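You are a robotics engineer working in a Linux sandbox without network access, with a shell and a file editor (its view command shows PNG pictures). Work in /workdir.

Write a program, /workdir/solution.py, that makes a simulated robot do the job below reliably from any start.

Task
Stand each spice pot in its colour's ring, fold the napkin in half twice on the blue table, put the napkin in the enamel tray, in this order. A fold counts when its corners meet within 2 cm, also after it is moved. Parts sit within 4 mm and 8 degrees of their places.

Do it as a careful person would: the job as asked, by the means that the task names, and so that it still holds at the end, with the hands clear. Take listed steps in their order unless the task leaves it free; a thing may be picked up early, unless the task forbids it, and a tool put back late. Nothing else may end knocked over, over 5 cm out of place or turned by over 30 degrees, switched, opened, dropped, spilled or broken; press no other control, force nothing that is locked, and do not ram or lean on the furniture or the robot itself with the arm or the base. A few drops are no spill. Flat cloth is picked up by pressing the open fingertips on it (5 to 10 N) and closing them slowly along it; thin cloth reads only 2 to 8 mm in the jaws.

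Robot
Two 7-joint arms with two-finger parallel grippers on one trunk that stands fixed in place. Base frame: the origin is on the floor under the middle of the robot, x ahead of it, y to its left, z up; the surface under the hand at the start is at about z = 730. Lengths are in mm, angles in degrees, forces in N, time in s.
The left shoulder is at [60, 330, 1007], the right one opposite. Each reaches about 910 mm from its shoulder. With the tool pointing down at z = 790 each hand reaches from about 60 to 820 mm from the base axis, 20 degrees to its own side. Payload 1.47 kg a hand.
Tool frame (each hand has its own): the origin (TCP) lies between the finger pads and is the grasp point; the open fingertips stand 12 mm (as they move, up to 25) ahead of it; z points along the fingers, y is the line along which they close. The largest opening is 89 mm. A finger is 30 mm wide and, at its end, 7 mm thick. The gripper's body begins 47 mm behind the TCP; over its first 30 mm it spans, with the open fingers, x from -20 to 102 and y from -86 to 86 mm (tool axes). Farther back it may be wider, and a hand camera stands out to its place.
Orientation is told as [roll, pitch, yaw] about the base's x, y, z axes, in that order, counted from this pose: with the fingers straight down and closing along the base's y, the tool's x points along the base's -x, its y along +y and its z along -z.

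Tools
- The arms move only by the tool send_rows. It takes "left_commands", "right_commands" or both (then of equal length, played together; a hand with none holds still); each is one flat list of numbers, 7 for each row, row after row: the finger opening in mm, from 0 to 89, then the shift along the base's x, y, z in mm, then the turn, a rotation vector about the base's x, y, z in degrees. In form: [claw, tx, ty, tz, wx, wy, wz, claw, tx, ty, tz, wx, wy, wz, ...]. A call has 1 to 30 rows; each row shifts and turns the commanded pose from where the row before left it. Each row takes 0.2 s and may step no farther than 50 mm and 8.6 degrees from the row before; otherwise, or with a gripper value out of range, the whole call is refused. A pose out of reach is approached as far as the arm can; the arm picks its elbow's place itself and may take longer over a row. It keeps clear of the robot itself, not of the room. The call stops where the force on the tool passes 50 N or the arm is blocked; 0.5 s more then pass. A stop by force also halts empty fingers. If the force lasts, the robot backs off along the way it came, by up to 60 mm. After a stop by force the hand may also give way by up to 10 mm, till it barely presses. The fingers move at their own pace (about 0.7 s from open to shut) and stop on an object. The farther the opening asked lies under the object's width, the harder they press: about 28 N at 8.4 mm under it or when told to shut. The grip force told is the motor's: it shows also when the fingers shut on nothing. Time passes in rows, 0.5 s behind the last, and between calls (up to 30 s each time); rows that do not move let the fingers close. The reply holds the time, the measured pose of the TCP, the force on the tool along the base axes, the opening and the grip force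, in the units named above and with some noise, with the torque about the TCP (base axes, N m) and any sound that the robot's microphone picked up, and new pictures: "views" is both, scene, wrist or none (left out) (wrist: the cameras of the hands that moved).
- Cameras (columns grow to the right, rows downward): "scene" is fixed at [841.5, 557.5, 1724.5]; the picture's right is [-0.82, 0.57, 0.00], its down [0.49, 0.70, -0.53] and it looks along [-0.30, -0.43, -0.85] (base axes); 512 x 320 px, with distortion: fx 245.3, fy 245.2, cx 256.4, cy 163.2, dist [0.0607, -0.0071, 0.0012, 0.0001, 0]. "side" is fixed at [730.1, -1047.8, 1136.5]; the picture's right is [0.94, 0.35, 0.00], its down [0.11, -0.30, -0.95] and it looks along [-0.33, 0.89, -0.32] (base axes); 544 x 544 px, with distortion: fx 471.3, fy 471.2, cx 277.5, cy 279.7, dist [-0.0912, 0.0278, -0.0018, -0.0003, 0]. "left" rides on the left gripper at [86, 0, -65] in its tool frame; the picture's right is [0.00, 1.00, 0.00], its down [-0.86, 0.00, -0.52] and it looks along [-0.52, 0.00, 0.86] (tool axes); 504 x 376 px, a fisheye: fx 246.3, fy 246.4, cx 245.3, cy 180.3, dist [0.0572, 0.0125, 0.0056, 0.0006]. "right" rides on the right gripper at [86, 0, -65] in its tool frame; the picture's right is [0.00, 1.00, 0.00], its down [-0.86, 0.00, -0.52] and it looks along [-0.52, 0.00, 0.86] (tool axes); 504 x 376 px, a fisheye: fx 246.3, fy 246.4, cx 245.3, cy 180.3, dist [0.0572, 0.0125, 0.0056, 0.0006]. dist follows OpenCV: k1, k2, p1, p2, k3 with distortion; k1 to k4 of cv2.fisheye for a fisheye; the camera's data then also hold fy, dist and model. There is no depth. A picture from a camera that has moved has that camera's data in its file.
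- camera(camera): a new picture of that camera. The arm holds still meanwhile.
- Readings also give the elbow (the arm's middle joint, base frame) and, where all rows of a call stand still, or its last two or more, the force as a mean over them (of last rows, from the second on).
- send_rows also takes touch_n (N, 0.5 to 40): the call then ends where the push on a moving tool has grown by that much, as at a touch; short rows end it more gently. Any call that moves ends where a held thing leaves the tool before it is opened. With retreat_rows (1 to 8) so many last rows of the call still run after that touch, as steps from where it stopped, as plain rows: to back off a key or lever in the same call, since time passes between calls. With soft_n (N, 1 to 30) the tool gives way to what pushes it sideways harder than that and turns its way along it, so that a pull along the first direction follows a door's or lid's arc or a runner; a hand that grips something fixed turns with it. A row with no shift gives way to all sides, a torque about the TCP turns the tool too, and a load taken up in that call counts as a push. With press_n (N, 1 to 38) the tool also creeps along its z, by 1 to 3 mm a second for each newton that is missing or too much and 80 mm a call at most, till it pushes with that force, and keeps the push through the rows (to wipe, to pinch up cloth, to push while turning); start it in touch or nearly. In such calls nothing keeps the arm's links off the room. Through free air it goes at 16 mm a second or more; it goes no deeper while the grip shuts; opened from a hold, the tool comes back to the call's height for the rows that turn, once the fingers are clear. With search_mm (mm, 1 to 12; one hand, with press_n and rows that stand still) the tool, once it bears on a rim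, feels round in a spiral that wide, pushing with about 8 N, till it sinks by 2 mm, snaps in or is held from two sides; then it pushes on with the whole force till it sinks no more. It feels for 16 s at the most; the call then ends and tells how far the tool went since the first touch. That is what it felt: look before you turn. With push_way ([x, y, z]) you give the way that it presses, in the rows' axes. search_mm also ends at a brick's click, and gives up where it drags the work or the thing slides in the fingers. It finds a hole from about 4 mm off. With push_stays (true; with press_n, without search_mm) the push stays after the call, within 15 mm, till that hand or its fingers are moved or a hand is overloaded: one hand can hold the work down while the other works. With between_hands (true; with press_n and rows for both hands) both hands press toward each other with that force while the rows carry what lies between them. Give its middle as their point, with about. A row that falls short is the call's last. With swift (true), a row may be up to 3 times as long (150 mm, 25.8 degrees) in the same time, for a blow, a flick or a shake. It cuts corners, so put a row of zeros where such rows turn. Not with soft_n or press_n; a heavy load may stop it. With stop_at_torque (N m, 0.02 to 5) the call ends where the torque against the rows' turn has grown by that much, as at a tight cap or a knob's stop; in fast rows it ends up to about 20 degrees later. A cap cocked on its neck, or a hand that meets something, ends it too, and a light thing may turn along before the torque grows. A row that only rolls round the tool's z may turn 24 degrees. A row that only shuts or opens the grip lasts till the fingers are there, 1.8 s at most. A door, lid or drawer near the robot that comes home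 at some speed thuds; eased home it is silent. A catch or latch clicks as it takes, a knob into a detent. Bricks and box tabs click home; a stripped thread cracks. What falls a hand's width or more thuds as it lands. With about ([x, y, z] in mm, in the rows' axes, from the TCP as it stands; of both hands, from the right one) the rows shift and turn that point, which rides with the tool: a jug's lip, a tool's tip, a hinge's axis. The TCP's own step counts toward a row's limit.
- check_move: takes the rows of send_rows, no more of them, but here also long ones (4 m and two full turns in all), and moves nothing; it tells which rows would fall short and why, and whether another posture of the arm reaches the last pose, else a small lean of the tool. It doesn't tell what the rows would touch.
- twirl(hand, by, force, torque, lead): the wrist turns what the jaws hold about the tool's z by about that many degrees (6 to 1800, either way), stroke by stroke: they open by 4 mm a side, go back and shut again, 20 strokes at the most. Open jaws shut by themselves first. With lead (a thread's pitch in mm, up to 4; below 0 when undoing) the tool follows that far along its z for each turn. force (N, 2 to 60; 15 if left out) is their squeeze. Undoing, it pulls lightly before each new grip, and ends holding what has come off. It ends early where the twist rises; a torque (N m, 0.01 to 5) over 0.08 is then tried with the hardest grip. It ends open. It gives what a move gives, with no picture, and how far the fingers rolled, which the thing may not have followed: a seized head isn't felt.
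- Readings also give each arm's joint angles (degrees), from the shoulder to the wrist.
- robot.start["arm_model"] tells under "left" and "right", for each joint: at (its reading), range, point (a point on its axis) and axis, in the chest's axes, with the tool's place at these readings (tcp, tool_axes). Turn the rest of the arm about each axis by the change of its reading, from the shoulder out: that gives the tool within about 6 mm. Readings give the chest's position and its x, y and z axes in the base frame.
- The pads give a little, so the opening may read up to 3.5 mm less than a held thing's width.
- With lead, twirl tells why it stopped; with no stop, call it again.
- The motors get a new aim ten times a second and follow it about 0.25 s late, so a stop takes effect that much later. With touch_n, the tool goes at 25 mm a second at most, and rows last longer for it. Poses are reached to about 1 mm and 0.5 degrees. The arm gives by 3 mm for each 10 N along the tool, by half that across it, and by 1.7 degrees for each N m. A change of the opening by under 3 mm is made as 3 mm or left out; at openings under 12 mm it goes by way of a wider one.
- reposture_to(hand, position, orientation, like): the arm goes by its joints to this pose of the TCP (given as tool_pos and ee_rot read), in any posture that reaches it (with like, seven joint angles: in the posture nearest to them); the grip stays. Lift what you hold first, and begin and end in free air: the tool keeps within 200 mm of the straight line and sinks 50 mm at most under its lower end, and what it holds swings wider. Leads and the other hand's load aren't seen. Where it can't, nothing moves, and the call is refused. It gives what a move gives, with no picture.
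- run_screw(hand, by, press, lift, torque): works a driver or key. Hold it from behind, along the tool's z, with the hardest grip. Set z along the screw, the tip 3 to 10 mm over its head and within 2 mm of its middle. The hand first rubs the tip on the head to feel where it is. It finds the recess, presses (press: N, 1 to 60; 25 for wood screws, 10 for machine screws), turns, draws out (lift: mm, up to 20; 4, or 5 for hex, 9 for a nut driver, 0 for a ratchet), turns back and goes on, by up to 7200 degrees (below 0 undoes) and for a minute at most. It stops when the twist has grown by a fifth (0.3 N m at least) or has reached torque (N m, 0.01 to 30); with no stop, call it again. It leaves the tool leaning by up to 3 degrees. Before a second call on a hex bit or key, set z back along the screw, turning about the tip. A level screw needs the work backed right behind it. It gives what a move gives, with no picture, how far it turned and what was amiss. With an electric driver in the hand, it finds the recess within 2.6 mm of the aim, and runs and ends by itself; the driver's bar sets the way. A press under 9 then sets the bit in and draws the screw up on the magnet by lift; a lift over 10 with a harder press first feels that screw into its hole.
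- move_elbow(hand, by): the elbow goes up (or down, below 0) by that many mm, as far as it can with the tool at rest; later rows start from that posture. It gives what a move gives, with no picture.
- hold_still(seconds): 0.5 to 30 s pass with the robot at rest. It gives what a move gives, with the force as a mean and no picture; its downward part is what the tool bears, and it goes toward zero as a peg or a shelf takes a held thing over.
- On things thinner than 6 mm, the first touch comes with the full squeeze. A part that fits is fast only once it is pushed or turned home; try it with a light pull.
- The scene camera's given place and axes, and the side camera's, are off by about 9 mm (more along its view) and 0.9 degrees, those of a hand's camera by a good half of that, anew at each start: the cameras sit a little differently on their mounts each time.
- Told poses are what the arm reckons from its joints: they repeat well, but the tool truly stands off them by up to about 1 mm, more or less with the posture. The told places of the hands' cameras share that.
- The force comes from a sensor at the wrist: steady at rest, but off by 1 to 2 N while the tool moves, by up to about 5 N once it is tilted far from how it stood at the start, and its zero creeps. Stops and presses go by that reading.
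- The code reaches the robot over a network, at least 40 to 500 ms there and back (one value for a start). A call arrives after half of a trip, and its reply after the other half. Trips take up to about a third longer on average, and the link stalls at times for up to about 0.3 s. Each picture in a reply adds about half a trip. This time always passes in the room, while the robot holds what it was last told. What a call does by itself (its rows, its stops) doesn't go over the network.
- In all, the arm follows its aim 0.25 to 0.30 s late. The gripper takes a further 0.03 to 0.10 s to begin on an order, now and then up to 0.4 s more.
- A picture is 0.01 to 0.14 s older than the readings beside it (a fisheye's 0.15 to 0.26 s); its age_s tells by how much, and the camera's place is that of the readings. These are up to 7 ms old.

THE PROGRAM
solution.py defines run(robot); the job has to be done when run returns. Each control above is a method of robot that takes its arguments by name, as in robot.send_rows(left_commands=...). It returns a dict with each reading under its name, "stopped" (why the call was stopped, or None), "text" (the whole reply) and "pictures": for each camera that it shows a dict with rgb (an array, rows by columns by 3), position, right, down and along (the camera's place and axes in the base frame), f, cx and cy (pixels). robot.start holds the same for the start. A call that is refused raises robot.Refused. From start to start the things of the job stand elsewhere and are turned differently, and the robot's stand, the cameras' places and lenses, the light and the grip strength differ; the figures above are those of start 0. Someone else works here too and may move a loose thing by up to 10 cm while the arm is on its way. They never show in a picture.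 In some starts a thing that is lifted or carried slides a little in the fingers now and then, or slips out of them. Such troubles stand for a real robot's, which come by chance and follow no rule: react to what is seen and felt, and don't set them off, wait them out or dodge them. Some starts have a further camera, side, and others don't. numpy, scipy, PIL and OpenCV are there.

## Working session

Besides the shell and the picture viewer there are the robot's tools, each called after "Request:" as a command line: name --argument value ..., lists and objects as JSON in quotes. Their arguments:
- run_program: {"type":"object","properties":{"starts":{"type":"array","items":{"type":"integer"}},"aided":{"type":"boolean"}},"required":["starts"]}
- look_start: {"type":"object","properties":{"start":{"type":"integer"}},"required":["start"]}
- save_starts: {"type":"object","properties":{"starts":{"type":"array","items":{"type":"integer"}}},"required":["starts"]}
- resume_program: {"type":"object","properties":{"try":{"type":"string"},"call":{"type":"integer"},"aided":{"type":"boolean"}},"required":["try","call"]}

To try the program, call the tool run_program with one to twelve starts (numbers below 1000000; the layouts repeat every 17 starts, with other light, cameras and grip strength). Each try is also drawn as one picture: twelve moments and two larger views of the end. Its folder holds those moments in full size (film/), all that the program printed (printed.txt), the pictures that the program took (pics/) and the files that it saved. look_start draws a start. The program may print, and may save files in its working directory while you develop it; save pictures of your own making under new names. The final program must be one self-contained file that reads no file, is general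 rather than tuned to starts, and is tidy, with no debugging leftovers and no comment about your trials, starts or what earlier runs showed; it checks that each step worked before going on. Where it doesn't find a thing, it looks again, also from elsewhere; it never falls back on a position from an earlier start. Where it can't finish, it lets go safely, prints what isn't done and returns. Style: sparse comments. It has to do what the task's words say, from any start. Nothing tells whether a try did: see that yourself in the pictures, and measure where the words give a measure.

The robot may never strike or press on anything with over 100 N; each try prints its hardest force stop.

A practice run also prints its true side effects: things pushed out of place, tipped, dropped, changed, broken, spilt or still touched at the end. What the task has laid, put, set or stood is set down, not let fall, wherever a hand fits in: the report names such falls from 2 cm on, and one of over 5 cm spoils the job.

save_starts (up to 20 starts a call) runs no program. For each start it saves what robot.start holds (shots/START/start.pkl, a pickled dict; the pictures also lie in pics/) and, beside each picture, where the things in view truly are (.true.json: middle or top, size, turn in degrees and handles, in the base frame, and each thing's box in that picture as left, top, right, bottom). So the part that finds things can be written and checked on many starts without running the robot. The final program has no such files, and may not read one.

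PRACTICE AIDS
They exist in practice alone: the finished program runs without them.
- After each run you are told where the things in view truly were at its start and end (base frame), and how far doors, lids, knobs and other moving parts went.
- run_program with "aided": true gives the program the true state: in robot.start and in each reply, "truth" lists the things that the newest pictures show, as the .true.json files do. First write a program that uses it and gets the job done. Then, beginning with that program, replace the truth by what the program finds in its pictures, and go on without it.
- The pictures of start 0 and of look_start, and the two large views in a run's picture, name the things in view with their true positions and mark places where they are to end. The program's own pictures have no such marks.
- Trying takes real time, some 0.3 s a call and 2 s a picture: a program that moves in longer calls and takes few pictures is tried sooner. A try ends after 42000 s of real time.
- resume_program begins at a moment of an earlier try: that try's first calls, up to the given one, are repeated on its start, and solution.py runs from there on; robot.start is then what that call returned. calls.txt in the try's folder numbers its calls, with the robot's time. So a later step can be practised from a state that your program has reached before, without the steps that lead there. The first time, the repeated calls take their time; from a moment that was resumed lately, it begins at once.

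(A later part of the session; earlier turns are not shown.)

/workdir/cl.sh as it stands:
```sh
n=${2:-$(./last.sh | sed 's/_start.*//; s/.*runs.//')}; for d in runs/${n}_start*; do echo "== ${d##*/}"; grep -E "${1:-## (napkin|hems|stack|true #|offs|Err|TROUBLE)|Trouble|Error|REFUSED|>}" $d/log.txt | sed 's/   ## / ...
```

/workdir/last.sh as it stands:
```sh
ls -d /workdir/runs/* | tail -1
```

Request:
run_program --starts '[34,35,36,37,38,39,40,41,42,43,44,45]' --aided true

```text
start 34: the program ran to its end; ended at 401 s after 210 calls; force stops 0; side effects: none; picture: runs/113_start34/film.png
truly, at the start (base frame, mm): spice stand middle [447.0, -171.0, 743.0], turned -123.0 degrees; salt pot middle [770.0, -473.0, 758.0], turned 158.0 degrees; pepper pot middle [609.0, -325.0, 758.0], turned -73.0 degrees; chilli pot middle [518.0, -535.0, 758.0], turned -17.0 degrees; turmeric pot middle [613.0, -380.0, 758.0], turned -84.0 degrees; coriander pot middle [519.0, -387.0, 758.0], turned -47.0 degrees; cumin pot middle [634.0, -497.0, 758.0], turned -143.0 degrees; ginger pot middle [623.0, -446.0, 758.0], turned 89.0 degrees; cloves pot middle [365.0, -483.0, 758.0], turned 134.0 degrees; napkin middle [670.0, 318.0, 749.0], its own corners [[560.0, 372.0, 735.0], [618.0, 172.0, 735.0], [775.0, 237.0, 735.0], [717.0, 450.0, 735.0]], 39% lying open; blue table top [640.0, -5.0, 730.0], turned -90.0 degrees; linen tray top [673.0, 318.0, 734.0], turned -67.0 degrees; inner sleeve middle [470.0, -715.0, 767.0], turned 0.0 degrees; yellow t-shirt middle [730.0, 3.0, 763.0], its own corners (two of the hem, then the upper outer ends) [[677.0, -76.0, 732.0], [657.0, 99.0, 735.0], [725.0, 70.0, 731.0], [733.0, -19.0, 731.0]], the middle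 of its top edge [747.0, 67.0, 732.0], 18% lying open; enamel tray middle [673.0, 318.0, 742.0], turned -67.0 degrees; flame spreader middle [455.0, -810.0, 743.0], turned 0.0 degrees
truly, at the end (base frame, mm): spice stand middle [447.0, -171.0, 743.0], turned -123.0 degrees; salt pot middle [770.0, -473.0, 758.0], turned 158.0 degrees; pepper pot middle [609.0, -325.0, 758.0], turned -73.0 degrees; chilli pot middle [518.0, -535.0, 758.0], turned -17.0 degrees; turmeric pot middle [613.0, -380.0, 758.0], turned -84.0 degrees; coriander pot middle [519.0, -387.0, 758.0], turned -47.0 degrees; cumin pot middle [634.0, -497.0, 758.0], turned -143.0 degrees; ginger pot middle [623.0, -446.0, 758.0], turned 89.0 degrees; cloves pot middle [365.0, -483.0, 758.0], turned 134.0 degrees; napkin middle [670.0, 324.0, 738.0], its own corners [[783.0, 300.0, 737.0], [780.0, 291.0, 736.0], [780.0, 296.0, 736.0], [779.0, 303.0, 735.0]], 26% lying open; blue table top [640.0, -5.0, 730.0], turned -90.0 degrees; linen tray top [672.0, 317.0, 734.0], turned -67.0 degrees; enamel tray middle [672.0, 317.0, 742.0], turned -67.0 degrees; inner sleeve middle [470.0, -715.0, 767.0], turned 0.0 degrees; yellow t-shirt middle [730.0, 3.0, 763.0], its own corners (two of the hem, then the upper outer ends) [[677.0, -76.0, 732.0], [657.0, 100.0, 735.0], [725.0, 70.0, 731.0], [733.0, -19.0, 731.0]], the middle of its top edge [747.0, 67.0, 732.0], 18% lying open

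start 35: the program ran to its end; ended at 353 s after 196 calls; force stops 0; side effects: none; picture: runs/113_start35/film.png
truly, at the start (base frame, mm): spice stand middle [430.0, -190.0, 743.0], turned -162.0 degrees; salt pot middle [369.0, -513.0, 758.0], turned 169.0 degrees; pepper pot middle [512.0, -602.0, 758.0], turned 67.0 degrees; chilli pot middle [677.0, -535.0, 758.0], turned 113.0 degrees; turmeric pot middle [590.0, -491.0, 758.0], turned 59.0 degrees; coriander pot middle [648.0, -642.0, 758.0], turned 180.0 degrees; cumin pot middle [545.0, -371.0, 758.0], turned -108.0 degrees; ginger pot middle [601.0, -375.0, 758.0], turned 157.0 degrees; cloves pot middle [387.0, -441.0, 758.0], turned -31.0 degrees; napkin middle [481.0, 248.0, 749.0], its own corners [[373.0, 306.0, 735.0], [423.0, 103.0, 735.0], [582.0, 163.0, 735.0], [532.0, 378.0, 735.0]], 39% lying open; blue table top [640.0, -55.0, 730.0], turned -90.0 degrees; linen tray top [484.0, 248.0, 734.0], turned -69.0 degrees; enamel tray middle [484.0, 248.0, 742.0], turned -69.0 degrees; yellow t-shirt middle [730.0, -47.0, 763.0], its own corners (two of the hem, then the upper outer ends) [[677.0, -126.0, 732.0], [657.0, 49.0, 735.0], [725.0, 20.0, 731.0], [733.0, -69.0, 731.0]], the middle of its top edge [747.0, 17.0, 732.0], 18% lying open; folded teal t-shirt middle [778.0, -362.0, 761.0], turned -89.0 degrees; folded teal t-shirt middle [789.0, -369.0, 740.0], turned -91.0 degrees
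truly, at the end (base frame, mm): spice stand middle [430.0, -190.0, 743.0], turned -162.0 degrees; salt pot middle [369.0, -513.0, 758.0], turned 169.0 degrees; pepper pot middle [512.0, -602.0, 758.0], turned 67.0 degrees; chilli pot middle [677.0, -535.0, 758.0], turned 113.0 degrees; turmeric pot middle [590.0, -491.0, 758.0], turned 59.0 degrees; coriander pot middle [648.0, -642.0, 758.0], turned 180.0 degrees; cumin pot middle [545.0, -371.0, 758.0], turned -108.0 degrees; ginger pot middle [601.0, -375.0, 758.0], turned 157.0 degrees; cloves pot middle [387.0, -441.0, 758.0], turned -31.0 degrees; napkin middle [479.0, 261.0, 740.0], its own corners [[590.0, 214.0, 738.0], [504.0, 292.0, 736.0], [593.0, 230.0, 742.0], [599.0, 227.0, 735.0]], 26% lying open; blue table top [640.0, -55.0, 730.0], turned -90.0 degrees; linen tray top [482.0, 248.0, 734.0], turned -70.0 degrees; enamel tray middle [482.0, 248.0, 742.0], turned -70.0 degrees; yellow t-shirt middle [730.0, -47.0, 763.0], its own corners (two of the hem, then the upper outer ends) [[677.0, -126.0, 732.0], [657.0, 50.0, 735.0], [725.0, 20.0, 731.0], [733.0, -69.0, 731.0]], the middle of its top edge [747.0, 17.0, 732.0], 18% lying open

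start 36: the program ran to its end; ended at 448 s after 236 calls; force stops 0; side effects: none; picture: runs/113_start36/film.png
truly, at the start (base frame, mm): spice stand middle [514.0, -298.0, 743.0], turned 176.0 degrees; salt pot middle [367.0, -503.0, 758.0], turned -76.0 degrees; pepper pot middle [532.0, -655.0, 758.0], turned 164.0 degrees; chilli pot middle [541.0, -731.0, 758.0], turned -15.0 degrees; turmeric pot middle [614.0, -700.0, 758.0], turned -127.0 degrees; coriander pot middle [454.0, -649.0, 758.0], turned 37.0 degrees; cumin pot middle [535.0, -518.0, 758.0], turned -99.0 degrees; ginger pot middle [603.0, -558.0, 758.0], turned 146.0 degrees; cloves pot middle [541.0, -454.0, 758.0], turned 142.0 degrees; napkin middle [522.0, 131.0, 749.0], its own corners [[462.0, 237.0, 735.0], [395.0, 40.0, 735.0], [561.0, 4.0, 735.0], [635.0, 212.0, 735.0]], 39% lying open; blue table top [640.0, -155.0, 730.0], turned -90.0 degrees; linen tray top [524.0, 129.0, 734.0], turned -102.0 degrees; enamel tray middle [524.0, 129.0, 742.0], turned -102.0 degrees; yellow t-shirt middle [730.0, -147.0, 763.0], its own corners (two of the hem, then the upper outer ends) [[677.0, -226.0, 732.0], [657.0, -51.0, 735.0], [725.0, -80.0, 731.0], [733.0, -169.0, 731.0]], the middle of its top edge [747.0, -83.0, 732.0], 18% lying open
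truly, at the end (base frame, mm): spice stand middle [514.0, -298.0, 743.0], turned 176.0 degrees; salt pot middle [367.0, -503.0, 758.0], turned -76.0 degrees; pepper pot middle [532.0, -655.0, 758.0], turned 164.0 degrees; chilli pot middle [541.0, -731.0, 758.0], turned -15.0 degrees; turmeric pot middle [614.0, -700.0, 758.0], turned -127.0 degrees; coriander pot middle [454.0, -649.0, 758.0], turned 37.0 degrees; cumin pot middle [535.0, -518.0, 758.0], turned -99.0 degrees; ginger pot middle [603.0, -558.0, 758.0], turned 146.0 degrees; cloves pot middle [541.0, -454.0, 758.0], turned 142.0 degrees; napkin middle [527.0, 128.0, 739.0], its own corners [[603.0, 46.0, 739.0], [596.0, 38.0, 742.0], [600.0, 38.0, 740.0], [600.0, 41.0, 735.0]], 25% lying open; blue table top [640.0, -155.0, 730.0], turned -90.0 degrees; linen tray top [523.0, 126.0, 734.0], turned -102.0 degrees; enamel tray middle [523.0, 126.0, 742.0], turned -102.0 degrees; yellow t-shirt middle [730.0, -147.0, 763.0], its own corners (two of the hem, then the upper outer ends) [[677.0, -226.0, 732.0], [657.0, -50.0, 735.0], [725.0, -80.0, 731.0], [733.0, -169.0, 731.0]], the middle of its top edge [747.0, -83.0, 732.0], 18% lying open

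start 37: the program ran to its end; ended at 513 s after 236 calls; force stops 0; side effects: none; picture: runs/113_start37/film.png
truly, at the start (base frame, mm): spice stand middle [390.0, -183.0, 743.0], turned 6.0 degrees; salt pot middle [488.0, -391.0, 758.0], turned -141.0 degrees; pepper pot middle [768.0, -523.0, 758.0], turned 43.0 degrees; chilli pot middle [565.0, -371.0, 758.0], turned 77.0 degrees; turmeric pot middle [519.0, -450.0, 758.0], turned -23.0 degrees; coriander pot middle [756.0, -445.0, 758.0], turned 155.0 degrees; cumin pot middle [599.0, -298.0, 758.0], turned 87.0 degrees; ginger pot middle [693.0, -508.0, 758.0], turned -118.0 degrees; cloves pot middle [334.0, -470.0, 758.0], turned 138.0 degrees; napkin middle [630.0, 366.0, 749.0], its own corners [[510.0, 392.0, 735.0], [613.0, 211.0, 735.0], [750.0, 311.0, 735.0], [644.0, 505.0, 735.0]], 40% lying open; blue table top [640.0, 45.0, 730.0], turned -90.0 degrees; linen tray top [632.0, 366.0, 734.0], turned -53.0 degrees; inner sleeve middle [470.0, -665.0, 767.0], turned 0.0 degrees; flame spreader middle [455.0, -760.0, 743.0], turned 0.0 degrees; outer sleeve middle [580.0, -695.0, 764.0], turned 0.0 degrees; enamel tray middle [632.0, 366.0, 742.0], turned -53.0 degrees
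truly, at the end (base frame, mm): spice stand middle [390.0, -183.0, 743.0], turned 6.0 degrees; salt pot middle [488.0, -391.0, 758.0], turned -141.0 degrees; pepper pot middle [768.0, -523.0, 758.0], turned 43.0 degrees; chilli pot middle [565.0, -371.0, 758.0], turned 77.0 degrees; turmeric pot middle [519.0, -450.0, 758.0], turned -23.0 degrees; coriander pot middle [756.0, -445.0, 758.0], turned 155.0 degrees; cumin pot middle [599.0, -298.0, 758.0], turned 87.0 degrees; ginger pot middle [693.0, -508.0, 758.0], turned -118.0 degrees; cloves pot middle [334.0, -470.0, 758.0], turned 138.0 degrees; napkin middle [626.0, 361.0, 739.0], its own corners [[733.0, 341.0, 740.0], [739.0, 335.0, 739.0], [738.0, 336.0, 737.0], [736.0, 348.0, 735.0]], 26% lying open; blue table top [640.0, 45.0, 730.0], turned -90.0 degrees; linen tray top [632.0, 366.0, 734.0], turned -54.0 degrees; enamel tray middle [632.0, 366.0, 742.0], turned -54.0 degrees; inner sleeve middle [470.0, -665.0, 767.0], turned 0.0 degrees; yellow t-shirt middle [730.0, 53.0, 763.0], its own corners (two of the hem, then the upper outer ends) [[677.0, -26.0, 732.0], [657.0, 149.0, 735.0], [725.0, 120.0, 731.0], [733.0, 31.0, 731.0]], the middle of its top edge [747.0, 117.0, 732.0], 18% lying open

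start 38: the program ran to its end; ended at 501 s after 258 calls; force stops 0; side effects: none; picture: runs/113_start38/film.png
truly, at the start (base frame, mm): spice stand middle [520.0, -180.0, 743.0], turned -102.0 degrees; salt pot middle [390.0, -400.0, 758.0], turned -60.0 degrees; pepper pot middle [666.0, -608.0, 758.0], turned 136.0 degrees; chilli pot middle [706.0, -662.0, 758.0], turned -178.0 degrees; turmeric pot middle [277.0, -411.0, 758.0], turned 178.0 degrees; coriander pot middle [477.0, -438.0, 758.0], turned -130.0 degrees; cumin pot middle [597.0, -519.0, 758.0], turned 158.0 degrees; ginger pot middle [571.0, -632.0, 758.0], turned -41.0 degrees; cloves pot middle [288.0, -592.0, 758.0], turned 51.0 degrees; napkin middle [491.0, 373.0, 749.0], its own corners [[404.0, 459.0, 735.0], [394.0, 251.0, 735.0], [563.0, 262.0, 735.0], [578.0, 482.0, 735.0]], 39% lying open; blue table top [640.0, -55.0, 730.0], turned -90.0 degrees; linen tray top [493.0, 372.0, 734.0], turned -86.0 degrees; yellow t-shirt middle [730.0, -47.0, 763.0], its own corners (two of the hem, then the upper outer ends) [[677.0, -126.0, 732.0], [657.0, 49.0, 735.0], [725.0, 20.0, 731.0], [733.0, -69.0, 731.0]], the middle of its top edge [747.0, 17.0, 732.0], 18% lying open; enamel tray middle [493.0, 372.0, 742.0], turned -86.0 degrees
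truly, at the end (base frame, mm): spice stand middle [520.0, -180.0, 743.0], turned -102.0 degrees; salt pot middle [390.0, -400.0, 758.0], turned -60.0 degrees; pepper pot middle [666.0, -608.0, 758.0], turned 136.0 degrees; chilli pot middle [706.0, -662.0, 758.0], turned -178.0 degrees; turmeric pot middle [277.0, -411.0, 758.0], turned 178.0 degrees; coriander pot middle [477.0, -438.0, 758.0], turned -130.0 degrees; cumin pot middle [597.0, -519.0, 758.0], turned 158.0 degrees; ginger pot middle [571.0, -632.0, 758.0], turned -41.0 degrees; cloves pot middle [288.0, -592.0, 758.0], turned 51.0 degrees; napkin middle [487.0, 374.0, 740.0], its own corners [[583.0, 309.0, 745.0], [574.0, 297.0, 740.0], [573.0, 296.0, 739.0], [572.0, 306.0, 735.0]], 26% lying open; blue table top [640.0, -55.0, 730.0], turned -90.0 degrees; linen tray top [493.0, 371.0, 734.0], turned -86.0 degrees; enamel tray middle [493.0, 371.0, 742.0], turned -86.0 degrees
truly, parts that move: door lever turns from 0 (shut) to 40 (open) degrees: -0 at the start, -0 to -0 on the way, -0 at the end

start 39: the program ran to its end; ended at 372 s after 196 calls; force stops 0; side effects: none; picture: runs/113_start39/film.png
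truly, at the start (base frame, mm): spice stand middle [548.0, -306.0, 743.0], turned -89.0 degrees; salt pot middle [447.0, -472.0, 758.0], turned 93.0 degrees; pepper pot middle [526.0, -462.0, 758.0], turned -37.0 degrees; chilli pot middle [431.0, -278.0, 758.0], turned -115.0 degrees; turmeric pot middle [618.0, -467.0, 758.0], turned 65.0 degrees; coriander pot middle [743.0, -465.0, 758.0], turned -32.0 degrees; cumin pot middle [463.0, -546.0, 758.0], turned -77.0 degrees; ginger pot middle [567.0, -519.0, 758.0], turned -179.0 degrees; cloves pot middle [350.0, -302.0, 758.0], turned 116.0 degrees; napkin middle [679.0, 411.0, 749.0], its own corners [[565.0, 458.0, 735.0], [634.0, 261.0, 735.0], [787.0, 335.0, 735.0], [718.0, 545.0, 735.0]], 39% lying open; blue table top [640.0, 45.0, 730.0], turned -90.0 degrees; linen tray top [681.0, 411.0, 734.0], turned -64.0 degrees; folded teal t-shirt middle [778.0, -262.0, 761.0], turned -89.0 degrees; yellow t-shirt middle [730.0, 53.0, 763.0], its own corners (two of the hem, then the upper outer ends) [[677.0, -26.0, 732.0], [657.0, 149.0, 735.0], [725.0, 120.0, 731.0], [733.0, 31.0, 731.0]], the middle of its top edge [747.0, 117.0, 732.0], 18% lying open; folded teal t-shirt middle [789.0, -269.0, 740.0], turned -91.0 degrees; inner sleeve middle [470.0, -665.0, 767.0], turned 0.0 degrees
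truly, at the end (base frame, mm): spice stand middle [548.0, -306.0, 743.0], turned -89.0 degrees; salt pot middle [447.0, -472.0, 758.0], turned 93.0 degrees; pepper pot middle [526.0, -462.0, 758.0], turned -37.0 degrees; chilli pot middle [431.0, -278.0, 758.0], turned -115.0 degrees; turmeric pot middle [618.0, -467.0, 758.0], turned 65.0 degrees; coriander pot middle [743.0, -465.0, 758.0], turned -32.0 degrees; cumin pot middle [463.0, -546.0, 758.0], turned -77.0 degrees; ginger pot middle [567.0, -519.0, 758.0], turned -179.0 degrees; cloves pot middle [350.0, -302.0, 758.0], turned 116.0 degrees; napkin middle [667.0, 403.0, 740.0], its own corners [[768.0, 357.0, 739.0], [763.0, 348.0, 735.0], [769.0, 360.0, 736.0], [770.0, 357.0, 735.0]], 26% lying open; blue table top [640.0, 45.0, 730.0], turned -90.0 degrees; linen tray top [678.0, 409.0, 734.0], turned -65.0 degrees; enamel tray middle [678.0, 409.0, 742.0], turned -65.0 degrees; inner sleeve middle [470.0, -665.0, 767.0], turned 0.0 degrees; yellow t-shirt middle [730.0, 53.0, 763.0], its own corners (two of the hem, then the upper outer ends) [[677.0, -26.0, 732.0], [657.0, 150.0, 735.0], [725.0, 120.0, 731.0], [733.0, 31.0, 731.0]], the middle of its top edge [747.0, 117.0, 732.0], 18% lying open

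start 40: the program ran to its end; ended at 394 s after 196 calls; force stops 0; side effects: none; picture: runs/113_start40/film.png
truly, at the start (base frame, mm): spice stand middle [494.0, -321.0, 743.0], turned 5.0 degrees; salt pot middle [272.0, -456.0, 758.0], turned -80.0 degrees; pepper pot middle [495.0, -532.0, 758.0], turned 64.0 degrees; chilli pot middle [408.0, -513.0, 758.0], turned 58.0 degrees; turmeric pot middle [505.0, -459.0, 758.0], turned 19.0 degrees; coriander pot middle [735.0, -555.0, 758.0], turned 35.0 degrees; cumin pot middle [642.0, -549.0, 758.0], turned -63.0 degrees; ginger pot middle [464.0, -597.0, 758.0], turned 33.0 degrees; cloves pot middle [565.0, -655.0, 758.0], turned 108.0 degrees; napkin middle [565.0, 315.0, 749.0], its own corners [[544.0, 436.0, 735.0], [416.0, 271.0, 735.0], [561.0, 183.0, 735.0], [699.0, 355.0, 735.0]], 39% lying open; blue table top [640.0, -55.0, 730.0], turned -90.0 degrees; linen tray top [566.0, 313.0, 734.0], turned -121.0 degrees; inner sleeve middle [470.0, -765.0, 767.0], turned 0.0 degrees; flame spreader middle [455.0, -860.0, 743.0], turned 0.0 degrees; enamel tray middle [566.0, 313.0, 742.0], turned -121.0 degrees; outer sleeve middle [580.0, -795.0, 764.0], turned 0.0 degrees
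truly, at the end (base frame, mm): spice stand middle [494.0, -321.0, 743.0], turned 5.0 degrees; salt pot middle [272.0, -456.0, 758.0], turned -80.0 degrees; pepper pot middle [495.0, -532.0, 758.0], turned 64.0 degrees; chilli pot middle [408.0, -513.0, 758.0], turned 58.0 degrees; turmeric pot middle [505.0, -459.0, 758.0], turned 19.0 degrees; coriander pot middle [735.0, -555.0, 758.0], turned 35.0 degrees; cumin pot middle [642.0, -549.0, 758.0], turned -63.0 degrees; ginger pot middle [464.0, -597.0, 758.0], turned 33.0 degrees; cloves pot middle [565.0, -655.0, 758.0], turned 108.0 degrees; napkin middle [573.0, 320.0, 741.0], its own corners [[612.0, 214.0, 738.0], [604.0, 213.0, 736.0], [603.0, 210.0, 735.0], [606.0, 214.0, 735.0]], 25% lying open; blue table top [640.0, -55.0, 730.0], turned -90.0 degrees; linen tray top [564.0, 313.0, 734.0], turned -122.0 degrees; enamel tray middle [564.0, 313.0, 742.0], turned -122.0 degrees; yellow t-shirt middle [730.0, -47.0, 763.0], its own corners (two of the hem, then the upper outer ends) [[677.0, -126.0, 732.0], [657.0, 49.0, 735.0], [725.0, 20.0, 731.0], [733.0, -69.0, 731.0]], the middle of its top edge [747.0, 17.0, 732.0], 18% lying open
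truly, parts that move: door lever turns from 0 (shut) to 40 (open) degrees: -0 at the start, -0 to -0 on the way, -0 at the end

start 41: the program ran to its end; ended at 414 s after 233 calls; force stops 0; side effects: none; picture: runs/113_start41/film.png
truly, at the start (base frame, mm): spice stand middle [459.0, -118.0, 743.0], turned -97.0 degrees; salt pot middle [438.0, -324.0, 758.0], turned 22.0 degrees; pepper pot middle [553.0, -307.0, 758.0], turned 10.0 degrees; chilli pot middle [723.0, -448.0, 758.0], turned 121.0 degrees; turmeric pot middle [671.0, -358.0, 758.0], turned -178.0 degrees; coriander pot middle [652.0, -162.0, 758.0], turned 10.0 degrees; cumin pot middle [539.0, -538.0, 758.0], turned -17.0 degrees; ginger pot middle [630.0, -477.0, 758.0], turned -89.0 degrees; cloves pot middle [334.0, -482.0, 758.0], turned 154.0 degrees; napkin middle [679.0, 401.0, 749.0], its own corners [[594.0, 489.0, 735.0], [580.0, 281.0, 735.0], [749.0, 288.0, 735.0], [768.0, 509.0, 735.0]], 39% lying open; blue table top [690.0, 45.0, 730.0], turned -90.0 degrees; linen tray top [682.0, 400.0, 734.0], turned -87.0 degrees; yellow t-shirt middle [780.0, 53.0, 763.0], its own corners (two of the hem, then the upper outer ends) [[727.0, -26.0, 732.0], [707.0, 149.0, 735.0], [775.0, 120.0, 731.0], [783.0, 31.0, 731.0]], the middle of its top edge [797.0, 117.0, 732.0], 18% lying open; folded teal t-shirt middle [828.0, -262.0, 761.0], turned -89.0 degrees; enamel tray middle [682.0, 400.0, 742.0], turned -87.0 degrees; folded teal t-shirt middle [839.0, -269.0, 740.0], turned -91.0 degrees
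truly, at the end (base frame, mm): spice stand middle [459.0, -118.0, 743.0], turned -97.0 degrees; salt pot middle [438.0, -324.0, 758.0], turned 22.0 degrees; pepper pot middle [553.0, -307.0, 758.0], turned 10.0 degrees; chilli pot middle [723.0, -448.0, 758.0], turned 121.0 degrees; turmeric pot middle [671.0, -358.0, 758.0], turned -178.0 degrees; coriander pot middle [652.0, -162.0, 758.0], turned 10.0 degrees; cumin pot middle [539.0, -538.0, 758.0], turned -17.0 degrees; ginger pot middle [630.0, -477.0, 758.0], turned -89.0 degrees; cloves pot middle [334.0, -482.0, 758.0], turned 154.0 degrees; napkin middle [677.0, 404.0, 740.0], its own corners [[765.0, 324.0, 735.0], [756.0, 321.0, 736.0], [753.0, 320.0, 736.0], [756.0, 332.0, 735.0]], 24% lying open; blue table top [690.0, 45.0, 730.0], turned -90.0 degrees; linen tray top [683.0, 398.0, 734.0], turned -87.0 degrees; enamel tray middle [683.0, 398.0, 742.0], turned -87.0 degrees; inner sleeve middle [520.0, -665.0, 767.0], turned 0.0 degrees; yellow t-shirt middle [780.0, 53.0, 763.0], its own corners (two of the hem, then the upper outer ends) [[727.0, -26.0, 732.0], [707.0, 149.0, 735.0], [775.0, 120.0, 731.0], [783.0, 31.0, 731.0]], the middle of its top edge [797.0, 117.0, 732.0], 18% lying open

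start 42: the program ran to its end; ended at 368 s after 195 calls; force stops 0; side effects: none; picture: runs/113_start42/film.png
truly, at the start (base frame, mm): spice stand middle [463.0, -309.0, 743.0], turned 7.0 degrees; salt pot middle [652.0, -610.0, 758.0], turned -149.0 degrees; pepper pot middle [482.0, -529.0, 758.0], turned -37.0 degrees; chilli pot middle [557.0, -586.0, 758.0], turned 148.0 degrees; turmeric pot middle [560.0, -439.0, 758.0], turned -60.0 degrees; coriander pot middle [583.0, -658.0, 758.0], turned 180.0 degrees; cumin pot middle [417.0, -495.0, 758.0], turned -132.0 degrees; ginger pot middle [371.0, -621.0, 758.0], turned 168.0 degrees; cloves pot middle [270.0, -444.0, 758.0], turned 153.0 degrees; napkin middle [588.0, 308.0, 749.0], its own corners [[506.0, 398.0, 735.0], [484.0, 191.0, 735.0], [654.0, 193.0, 735.0], [681.0, 412.0, 735.0]], 39% lying open; blue table top [640.0, -105.0, 730.0], turned -90.0 degrees; linen tray top [590.0, 306.0, 734.0], turned -89.0 degrees; folded teal t-shirt middle [778.0, -412.0, 761.0], turned -89.0 degrees; folded teal t-shirt middle [789.0, -419.0, 740.0], turned -91.0 degrees
truly, at the end (base frame, mm): spice stand middle [463.0, -309.0, 743.0], turned 7.0 degrees; salt pot middle [652.0, -610.0, 758.0], turned -149.0 degrees; pepper pot middle [482.0, -529.0, 758.0], turned -37.0 degrees; chilli pot middle [557.0, -586.0, 758.0], turned 148.0 degrees; turmeric pot middle [560.0, -439.0, 758.0], turned -60.0 degrees; coriander pot middle [583.0, -658.0, 758.0], turned 180.0 degrees; cumin pot middle [417.0, -495.0, 758.0], turned -132.0 degrees; ginger pot middle [371.0, -621.0, 758.0], turned 168.0 degrees; cloves pot middle [270.0, -444.0, 758.0], turned 153.0 degrees;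 napkin middle [592.0, 314.0, 739.0], its own corners [[681.0, 248.0, 743.0], [678.0, 240.0, 741.0], [682.0, 244.0, 742.0], [684.0, 251.0, 735.0]], 26% lying open; blue table top [640.0, -105.0, 730.0], turned -90.0 degrees; linen tray top [590.0, 307.0, 734.0], turned -89.0 degrees; enamel tray middle [590.0, 307.0, 742.0], turned -89.0 degrees

start 43: the program ran to its end; ended at 680 s after 323 calls; force stops 0; side effects: none; picture: runs/113_start43/film.png
truly, at the start (base frame, mm): spice stand middle [365.0, -83.0, 743.0], turned -75.0 degrees; salt pot middle [629.0, -449.0, 758.0], turned 20.0 degrees; pepper pot middle [495.0, -322.0, 758.0], turned -151.0 degrees; chilli pot middle [564.0, -317.0, 758.0], turned -179.0 degrees; turmeric pot middle [564.0, -450.0, 758.0], turned -147.0 degrees; coriander pot middle [709.0, -468.0, 758.0], turned 117.0 degrees; cumin pot middle [386.0, -358.0, 758.0], turned 105.0 degrees; ginger pot middle [588.0, -542.0, 758.0], turned -155.0 degrees; cloves pot middle [785.0, -541.0, 758.0], turned -26.0 degrees; napkin middle [664.0, 390.0, 749.0], its own corners [[614.0, 502.0, 735.0], [529.0, 312.0, 735.0], [691.0, 260.0, 735.0], [785.0, 460.0, 735.0]], 39% lying open; blue table top [640.0, 45.0, 730.0], turned -90.0 degrees; linen tray top [666.0, 388.0, 734.0], turned -107.0 degrees; enamel tray middle [666.0, 388.0, 742.0], turned -107.0 degrees; yellow t-shirt middle [730.0, 53.0, 763.0], its own corners (two of the hem, then the upper outer ends) [[677.0, -26.0, 732.0], [657.0, 149.0, 735.0], [725.0, 120.0, 731.0], [733.0, 31.0, 731.0]], the middle of its top edge [747.0, 117.0, 732.0], 18% lying open
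truly, at the end (base frame, mm): spice stand middle [364.0, -120.0, 743.0], turned -78.0 degrees; salt pot middle [629.0, -449.0, 758.0], turned 20.0 degrees; pepper pot middle [495.0, -322.0, 758.0], turned -151.0 degrees; chilli pot middle [564.0, -317.0, 758.0], turned -179.0 degrees; turmeric pot middle [564.0, -450.0, 758.0], turned -147.0 degrees; coriander pot middle [709.0, -468.0, 758.0], turned 117.0 degrees; cumin pot middle [386.0, -358.0, 758.0], turned 105.0 degrees; ginger pot middle [588.0, -542.0, 758.0], turned -155.0 degrees; cloves pot middle [785.0, -541.0, 758.0], turned -26.0 degrees; napkin middle [662.0, 389.0, 738.0], its own corners [[723.0, 292.0, 739.0], [711.0, 286.0, 745.0], [713.0, 286.0, 736.0], [716.0, 292.0, 735.0]], 26% lying open; blue table top [640.0, 45.0, 730.0], turned -90.0 degrees; linen tray top [667.0, 386.0, 734.0], turned -107.0 degrees; enamel tray middle [667.0, 386.0, 742.0], turned -107.0 degrees; inner sleeve middle [470.0, -665.0, 767.0], turned 0.0 degrees; yellow t-shirt middle [730.0, 53.0, 763.0], its own corners (two of the hem, then the upper outer ends) [[677.0, -26.0, 732.0], [657.0, 149.0, 735.0], [725.0, 120.0, 731.0], [733.0, 31.0, 731.0]], the middle of its top edge [747.0, 117.0, 732.0], 18% lying open

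start 44: the program ran to its end; ended at 475 s after 254 calls; force stops 0; side effects: none; picture: runs/113_start44/film.png
truly, at the start (base frame, mm): spice stand middle [487.0, -155.0, 743.0], turned 67.0 degrees; salt pot middle [493.0, -525.0, 758.0], turned -35.0 degrees; pepper pot middle [563.0, -297.0, 758.0], turned -160.0 degrees; chilli pot middle [433.0, -417.0, 758.0], turned 91.0 degrees; turmeric pot middle [613.0, -416.0, 758.0], turned 52.0 degrees; coriander pot middle [672.0, -536.0, 758.0], turned 140.0 degrees; cumin pot middle [825.0, -444.0, 758.0], turned -40.0 degrees; ginger pot middle [737.0, -421.0, 758.0], turned 19.0 degrees; cloves pot middle [504.0, -387.0, 758.0], turned -124.0 degrees; napkin middle [450.0, 314.0, 749.0], its own corners [[403.0, 427.0, 735.0], [314.0, 239.0, 735.0], [474.0, 184.0, 735.0], [573.0, 381.0, 735.0]], 39% lying open; blue table top [640.0, 45.0, 730.0], turned -90.0 degrees; linen tray top [452.0, 312.0, 734.0], turned -109.0 degrees; yellow t-shirt middle [730.0, 53.0, 763.0], its own corners (two of the hem, then the upper outer ends) [[677.0, -26.0, 732.0], [657.0, 149.0, 735.0], [725.0, 120.0, 731.0], [733.0, 31.0, 731.0]], the middle of its top edge [747.0, 117.0, 732.0], 18% lying open; inner sleeve middle [470.0, -665.0, 767.0], turned 0.0 degrees; enamel tray middle [452.0, 312.0, 742.0], turned -109.0 degrees; flame spreader middle [455.0, -760.0, 743.0], turned 0.0 degrees
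truly, at the end (base frame, mm): spice stand middle [487.0, -155.0, 743.0], turned 67.0 degrees; salt pot middle [493.0, -525.0, 758.0], turned -35.0 degrees; pepper pot middle [563.0, -297.0, 758.0], turned -160.0 degrees; chilli pot middle [433.0, -417.0, 758.0], turned 91.0 degrees; turmeric pot middle [613.0, -416.0, 758.0], turned 52.0 degrees; coriander pot middle [672.0, -536.0, 758.0], turned 140.0 degrees; cumin pot middle [825.0, -444.0, 758.0], turned -40.0 degrees; ginger pot middle [737.0, -421.0, 758.0], turned 19.0 degrees; cloves pot middle [504.0, -387.0, 758.0], turned -124.0 degrees; napkin middle [454.0, 319.0, 741.0], its own corners [[515.0, 226.0, 743.0], [500.0, 221.0, 740.0], [501.0, 216.0, 741.0], [507.0, 219.0, 735.0]], 25% lying open; blue table top [640.0, 45.0, 730.0], turned -90.0 degrees; linen tray top [453.0, 312.0, 734.0], turned -109.0 degrees; enamel tray middle [453.0, 312.0, 742.0], turned -109.0 degrees; inner sleeve middle [470.0, -665.0, 767.0], turned 0.0 degrees; yellow t-shirt middle [730.0, 53.0, 763.0], its own corners (two of the hem, then the upper outer ends) [[677.0, -26.0, 732.0], [657.0, 149.0, 735.0], [725.0, 120.0, 731.0], [733.0, 31.0, 731.0]], the middle of its top edge [747.0, 117.0, 732.0], 18% lying open

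start 45: the program ran to its end; ended at 455 s after 212 calls; force stops 0; side effects: none; picture: runs/113_start45/film.png
truly, at the start (base frame, mm): spice stand middle [595.0, -375.0, 743.0], turned -90.0 degrees; salt pot middle [752.0, -620.0, 758.0], turned -123.0 degrees; pepper pot middle [365.0, -244.0, 758.0], turned -104.0 degrees; chilli pot middle [606.0, -520.0, 758.0], turned 17.0 degrees; turmeric pot middle [734.0, -553.0, 758.0], turned 53.0 degrees; coriander pot middle [649.0, -611.0, 758.0], turned 162.0 degrees; cumin pot middle [360.0, -448.0, 758.0], turned 61.0 degrees; ginger pot middle [509.0, -485.0, 758.0], turned 86.0 degrees; cloves pot middle [585.0, -646.0, 758.0], turned 98.0 degrees; napkin middle [527.0, 268.0, 749.0], its own corners [[471.0, 377.0, 735.0], [397.0, 182.0, 735.0], [561.0, 140.0, 735.0], [643.0, 345.0, 735.0]], 39% lying open; blue table top [690.0, -55.0, 730.0], turned -90.0 degrees; linen tray top [529.0, 266.0, 734.0], turned -104.0 degrees; inner sleeve middle [520.0, -765.0, 767.0], turned 0.0 degrees; flame spreader middle [505.0, -860.0, 743.0], turned 0.0 degrees; enamel tray middle [529.0, 266.0, 742.0], turned -104.0 degrees; outer sleeve middle [630.0, -795.0, 764.0], turned 0.0 degrees
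truly, at the end (base frame, mm): spice stand middle [595.0, -375.0, 743.0], turned -90.0 degrees; salt pot middle [752.0, -620.0, 758.0], turned -123.0 degrees; pepper pot middle [365.0, -244.0, 758.0], turned -104.0 degrees; chilli pot middle [606.0, -520.0, 758.0], turned 17.0 degrees; turmeric pot middle [734.0, -553.0, 758.0], turned 53.0 degrees; coriander pot middle [649.0, -611.0, 758.0], turned 162.0 degrees; cumin pot middle [360.0, -448.0, 758.0], turned 61.0 degrees; ginger pot middle [509.0, -485.0, 758.0], turned 86.0 degrees; cloves pot middle [585.0, -646.0, 758.0], turned 98.0 degrees; napkin middle [521.0, 268.0, 740.0], its own corners [[580.0, 170.0, 739.0], [577.0, 167.0, 736.0], [569.0, 163.0, 735.0], [576.0, 173.0, 735.0]], 25% lying open; blue table top [690.0, -55.0, 730.0], turned -90.0 degrees; linen tray top [528.0, 265.0, 734.0], turned -105.0 degrees; enamel tray middle [528.0, 265.0, 742.0], turned -105.0 degrees; yellow t-shirt middle [780.0, -47.0, 763.0], its own corners (two of the hem, then the upper outer ends) [[727.0, -126.0, 732.0], [707.0, 49.0, 735.0], [775.0, 20.0, 731.0], [783.0, -69.0, 731.0]], the middle of its top edge [797.0, 17.0, 732.0], 18% lying open
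truly, parts that move: door lever turns from 0 (shut) to 40 (open) degrees: -0 at the start, -0 to -0 on the way, -0 at the end
```

```bash
cd /workdir; ./cl.sh "## (offs (see|quart|home)|lag|half|quarter|Err|TROUBLE)|Error" 113 | sed 's/array//g; s/offs //'
```

```text
== 113_start34
half [164.8 351.8 170.3 352.6] [([-0.3,16.7]),([ 2.8,-0.2])]
see_half #146 [[5,-16,-2],[3,-6,6]] max 347
lag [443.6 -49.9] [10.7 33.7] [ 0.7 -6.8] 0.33
lag [441.7 -51.2] [ 8.3 40.8] [-1.7 -1.2] 0.31
quarter [180.3 168.6 168.2 162.7] [ 1.2 -5.3] [-16.5 7.8]
quartered #170 [[-2,-14,1],[-5,-15,0],[2,-7,2]] max 16
quarter [157.4 164.2 164.3 173.6] [ 2.6 -0.2] [ 3.1 -14.7]
quartered #198 [[-4,-4,2],[-12,1,1],[-6,0,1]] max 12
home #210 [[4,-3,2],[1,-12,1],[1,-7,1]] max 12
== 113_start35
half [163.5 336.2 165.5 339. ] [([10. , 2.7]),([1.5,4.6])]
see_half #132 [[-36,1,5],[-2,7,11]] max 337
lag [442.5 -66.1] [17.5 40.5] [7.5 6.7] 0.19
quarter [176.2 175.5 159.8 168.3] [ 5.6 -5.7] [-10.8 0.3]
quartered #156 [[-16,-28,0],[-60,96,1],[-2,3,7]] max 132
quarter [148.7 166.6 169.7 171.2] [-4. 5.3] [ 13.1 -31.5]
quartered #184 [[-11,10,3],[80,81,1],[4,4,7]] max 115
home #196 [[-9,-13,3],[-95,65,1],[-6,3,7]] max 116
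== 113_start36
half [165.6 343.6 163.5 350.8] [([1.6,3.6]),([2.5,1.6])]
see_half #168 [[3,-5,1],[3,-1,8]] max 341
lag [ 448. -155.3] [19.8 30.5] [ 9.8 -23.1] 0.31
lag [ 440.3 -159.1] [ 6.4 56. ] [-3.6 10.7] 0.29
lag [ 440. -156.8] [ 7. 44.7] [-3. -7.5] 0.28
lag [ 437.9 -158.1] [ 8.6 52. ] [-1.4 -3.5] 0.28
quarter [179.1 169.3 170.7 165.8] [3.6 3. ] [-15.1 11.8]
quartered #196 [[-3,5,14],[-3,-2,11],[2,-2,4]] max 15
quarter [160.6 160.4 142.3 148.8] [ 0.6 -5.5] [ -8.1 -15.5]
quartered #224 [[5,-1,4],[-5,3,6],[-3,-2,4]] max 11
home #236 [[3,5,4],[-4,-3,7],[0,-3,5]] max 11
== 113_start37
half [162.3 347.4 169.5 350.9] [([-5.1,12.8]),([ 3.2,-1.5])]
see_half #168 [[9,-11,-1],[2,-10,2]] max 348
lag [444.9 -72.4] [11.1 42.2] [ 1.1 -7.8] 0.29
lag [437.6 -79.4] [ 4.3 59.3] [-5.7 2.9] 0.27
lag [437. -81.8] [ 7.6 56.2] [-2.4 5. ] 0.29
lag [435.1 -82.8] [ 7.5 53.4] [-2.5 1.2] 0.29
quarter [177.9 170.8 170.6 167. ] [-1. 5.2] [-7.5 1.6]
quartered #196 [[-6,-9,4],[-2,-16,3],[-1,-13,2]] max 16
quarter [158.2 154.1 174.2 161.5] [6.7 1. ] [ 13.6 -19.7]
quartered #224 [[-5,5,4],[-13,2,3],[-11,2,2]] max 13
home #236 [[-3,-7,5],[3,-13,4],[2,-12,2]] max 14
== 113_start38
half [161.7 351.4 168.3 352.5] [([-4.4,17.1]),([ 2.1,-2.8])]
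see_half #196 [[7,-20,0],[3,-10,5]] max 350
lag [442.8 -68. ] [ 7.8 43.5] [-2.2 2.1] 0.32
quarter [170.1 176.8 172.4 160.3] [-0.5 7.6] [-5.8 8.4]
quartered #218 [[11,4,11],[4,-12,2],[2,-10,1]] max 20
quarter [146.3 157.4 165.6 173.6] [7.5 0.8] [-5.1 -7.3]
quartered #246 [[4,-11,9],[-9,-3,4],[-10,-2,3]] max 18
home #258 [[11,3,10],[2,-9,5],[1,-10,4]] max 17
== 113_start39
half [163.6 340.7 165.2 348.4] [([2. ,9.2]),([2.4,1.4])]
see_half #134 [[4,-10,0],[5,6,0]] max 341
quarter [177.7 166. 164.8 164.5] [3.8 4.2] [-18.6 12.7]
quartered #156 [[1,-2,2],[-6,-12,0],[4,3,0]] max 18
quarter [161.8 159.7 167.7 161.6] [4.8 7.3] [-12.1 21.3]
quartered #184 [[1,3,3],[-6,10,0],[4,0,1]] max 14
home #196 [[-2,0,4],[-7,-9,0],[-1,3,1]] max 13
== 113_start40
half [167.2 343.8 168. 352. ] [([ 0.5,12.3]),([ 1.4,-0.2])]
see_half #132 [[2,-12,1],[5,-2,0]] max 343
lag [ 452.6 -121.8] [19.9 37.2] [ 9.9 -6.5] 0.3
lag [ 452.2 -122.4] [11.7 42.8] [1.7 1.1] 0.36
quarter [173.3 168.4 176.1 160.3] [-0.5 4.6] [-5.8 10.1]
quartered #156 [[8,2,4],[4,-2,1],[3,-4,0]] max 9
quarter [141.7 165.6 158.5 169.6] [9.5 1.2] [ -9.1 -11.8]
quartered #184 [[4,-4,3],[-2,1,1],[-5,-1,0]] max 10
home #196 [[6,0,3],[-2,-1,1],[-3,-4,0]] max 10
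== 113_start41
TROUBLE the fingers did not get round the tray's wall
half [166.7 352.2 170.5 352. ] [([ 0.9,12.9]),([2.3,0.8])]
see_half #168 [[0,-15,1],[3,-7,12]] max 346
lag [475.2 -1.5] [ 7. 35.] [-3. 7.7] 0.24
quarter [174.2 169.5 184.9 166. ] [0.6 0.1] [-5.3 1. ]
quartered #193 [[18,-8,2],[11,-8,1],[4,-11,1]] max 20
quarter [154.5 153.6 167.3 173.2] [1.5 1.8] [ 8.6 -12.8]
quartered #221 [[-4,-11,0],[-9,-2,1],[-11,0,1]] max 13
home #233 [[9,-8,0],[0,-11,1],[-3,-12,1]] max 13
== 113_start42
half [165.1 350.7 168.7 351. ] [([ 0.1,16.3]),([ 1.9,-0.1])]
see_half #131 [[5,-17,-1],[2,-3,12]] max 345
lag [ 433.6 -133. ] [ 3.8 42. ] [-6.2 -0.8] 0.34
lag [ 432.7 -133.3] [ 7.7 41.1] [-2.3 1.1] 0.29
quarter [173. 172.9 168.4 168.5] [0.8 2.3] [-10.2 7.5]
quartered #155 [[-1,-7,5],[-4,-12,4],[2,-8,4]] max 13
quarter [156.5 157.8 162.1 148. ] [ 6.2 -13.2] [ -9.9 -13.9]
quartered #183 [[-5,1,6],[-13,4,5],[-8,0,5]] max 14
home #195 [[-3,-3,8],[-6,-11,6],[-2,-7,7]] max 14
== 113_start43
half [169.4 329. 159.9 350.7] [([ 23.3,-10.4]),([0.9,7.3])]
see_half #151 [[-20,13,3],[8,9,1]] max 343
TROUBLE the first fold's corners do not meet
half [164.2 343.6 167.9 349.8] [([-2. ,11.8]),([ 2.9,-0.9])]
see_half #258 [[7,-10,2],[3,-7,1]] max 344
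lag [439.8 -8.1] [ 5.3 41.8] [-4.7 -7.1] 0.33
lag [442.7 -8.8] [12.5 48.5] [ 2.5 -0.7] 0.24
quarter [176.3 170.3 171.2 167.2] [0.2 8.6] [-6.2 3.3]
quartered #283 [[5,-3,6],[-1,-10,10],[2,-8,1]] max 14
quarter [159.3 158. 169.7 172.6] [ 7.9 -0. ] [ 11.9 -17.8]
quartered #311 [[3,-7,5],[-7,1,10],[-6,-1,1]] max 14
home #323 [[7,0,4],[-5,-6,10],[-3,-6,1]] max 15
== 113_start44
half [161.2 349.9 165.7 352.9] [([-0.4,17.8]),([ 5.1,-0.6])]
see_half #190 [[-1,-20,4],[-3,-5,10]] max 346
lag [441.2 -29. ] [13.7 31. ] [ 3.7 -7.2] 0.26
lag [439.4 -31.3] [ 8.7 42.7] [-1.3 2.7] 0.22
quarter [172.4 172.9 167.1 160.8] [-13.8 11.3] [-2.5 0.6]
quartered #214 [[6,5,10],[-7,-3,3],[-3,-8,3]] max 17
quarter [154.2 154.9 152.3 167. ] [ 11.2 -22.2] [ -4.4 -10.3]
quartered #242 [[10,-3,8],[-1,7,4],[-5,3,5]] max 16
home #254 [[8,7,8],[-7,2,5],[-6,-3,6]] max 17
== 113_start45
half [157. 345.4 168.3 351.5] [([-9.2,17.8]),([ 3.5,-1.5])]
see_half #146 [[13,-14,-1],[5,-8,2]] max 345
lag [ 481. -131.4] [12.1 41.2] [ 2.1 -9.7] 0.3
lag [ 478.8 -133.4] [ 7.6 51.3] [-2.4 4.6] 0.29
lag [ 478.4 -132.5] [10.7 46.3] [0.7 3.4] 0.3
quarter [172.9 164.3 175.1 168.1] [-5. -3.7] [-6.6 4.4]
quartered #172 [[8,-5,2],[10,-3,1],[2,-10,1]] max 11
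quarter [152.7 159.5 167.1 171.6] [ 2.5 -1.4] [20.5 -6.2]
quartered #200 [[-1,-6,3],[-5,-4,1],[-13,2,0]] max 15
home #212 [[4,-3,4],[1,-6,1],[-7,-10,0]] max 14
```

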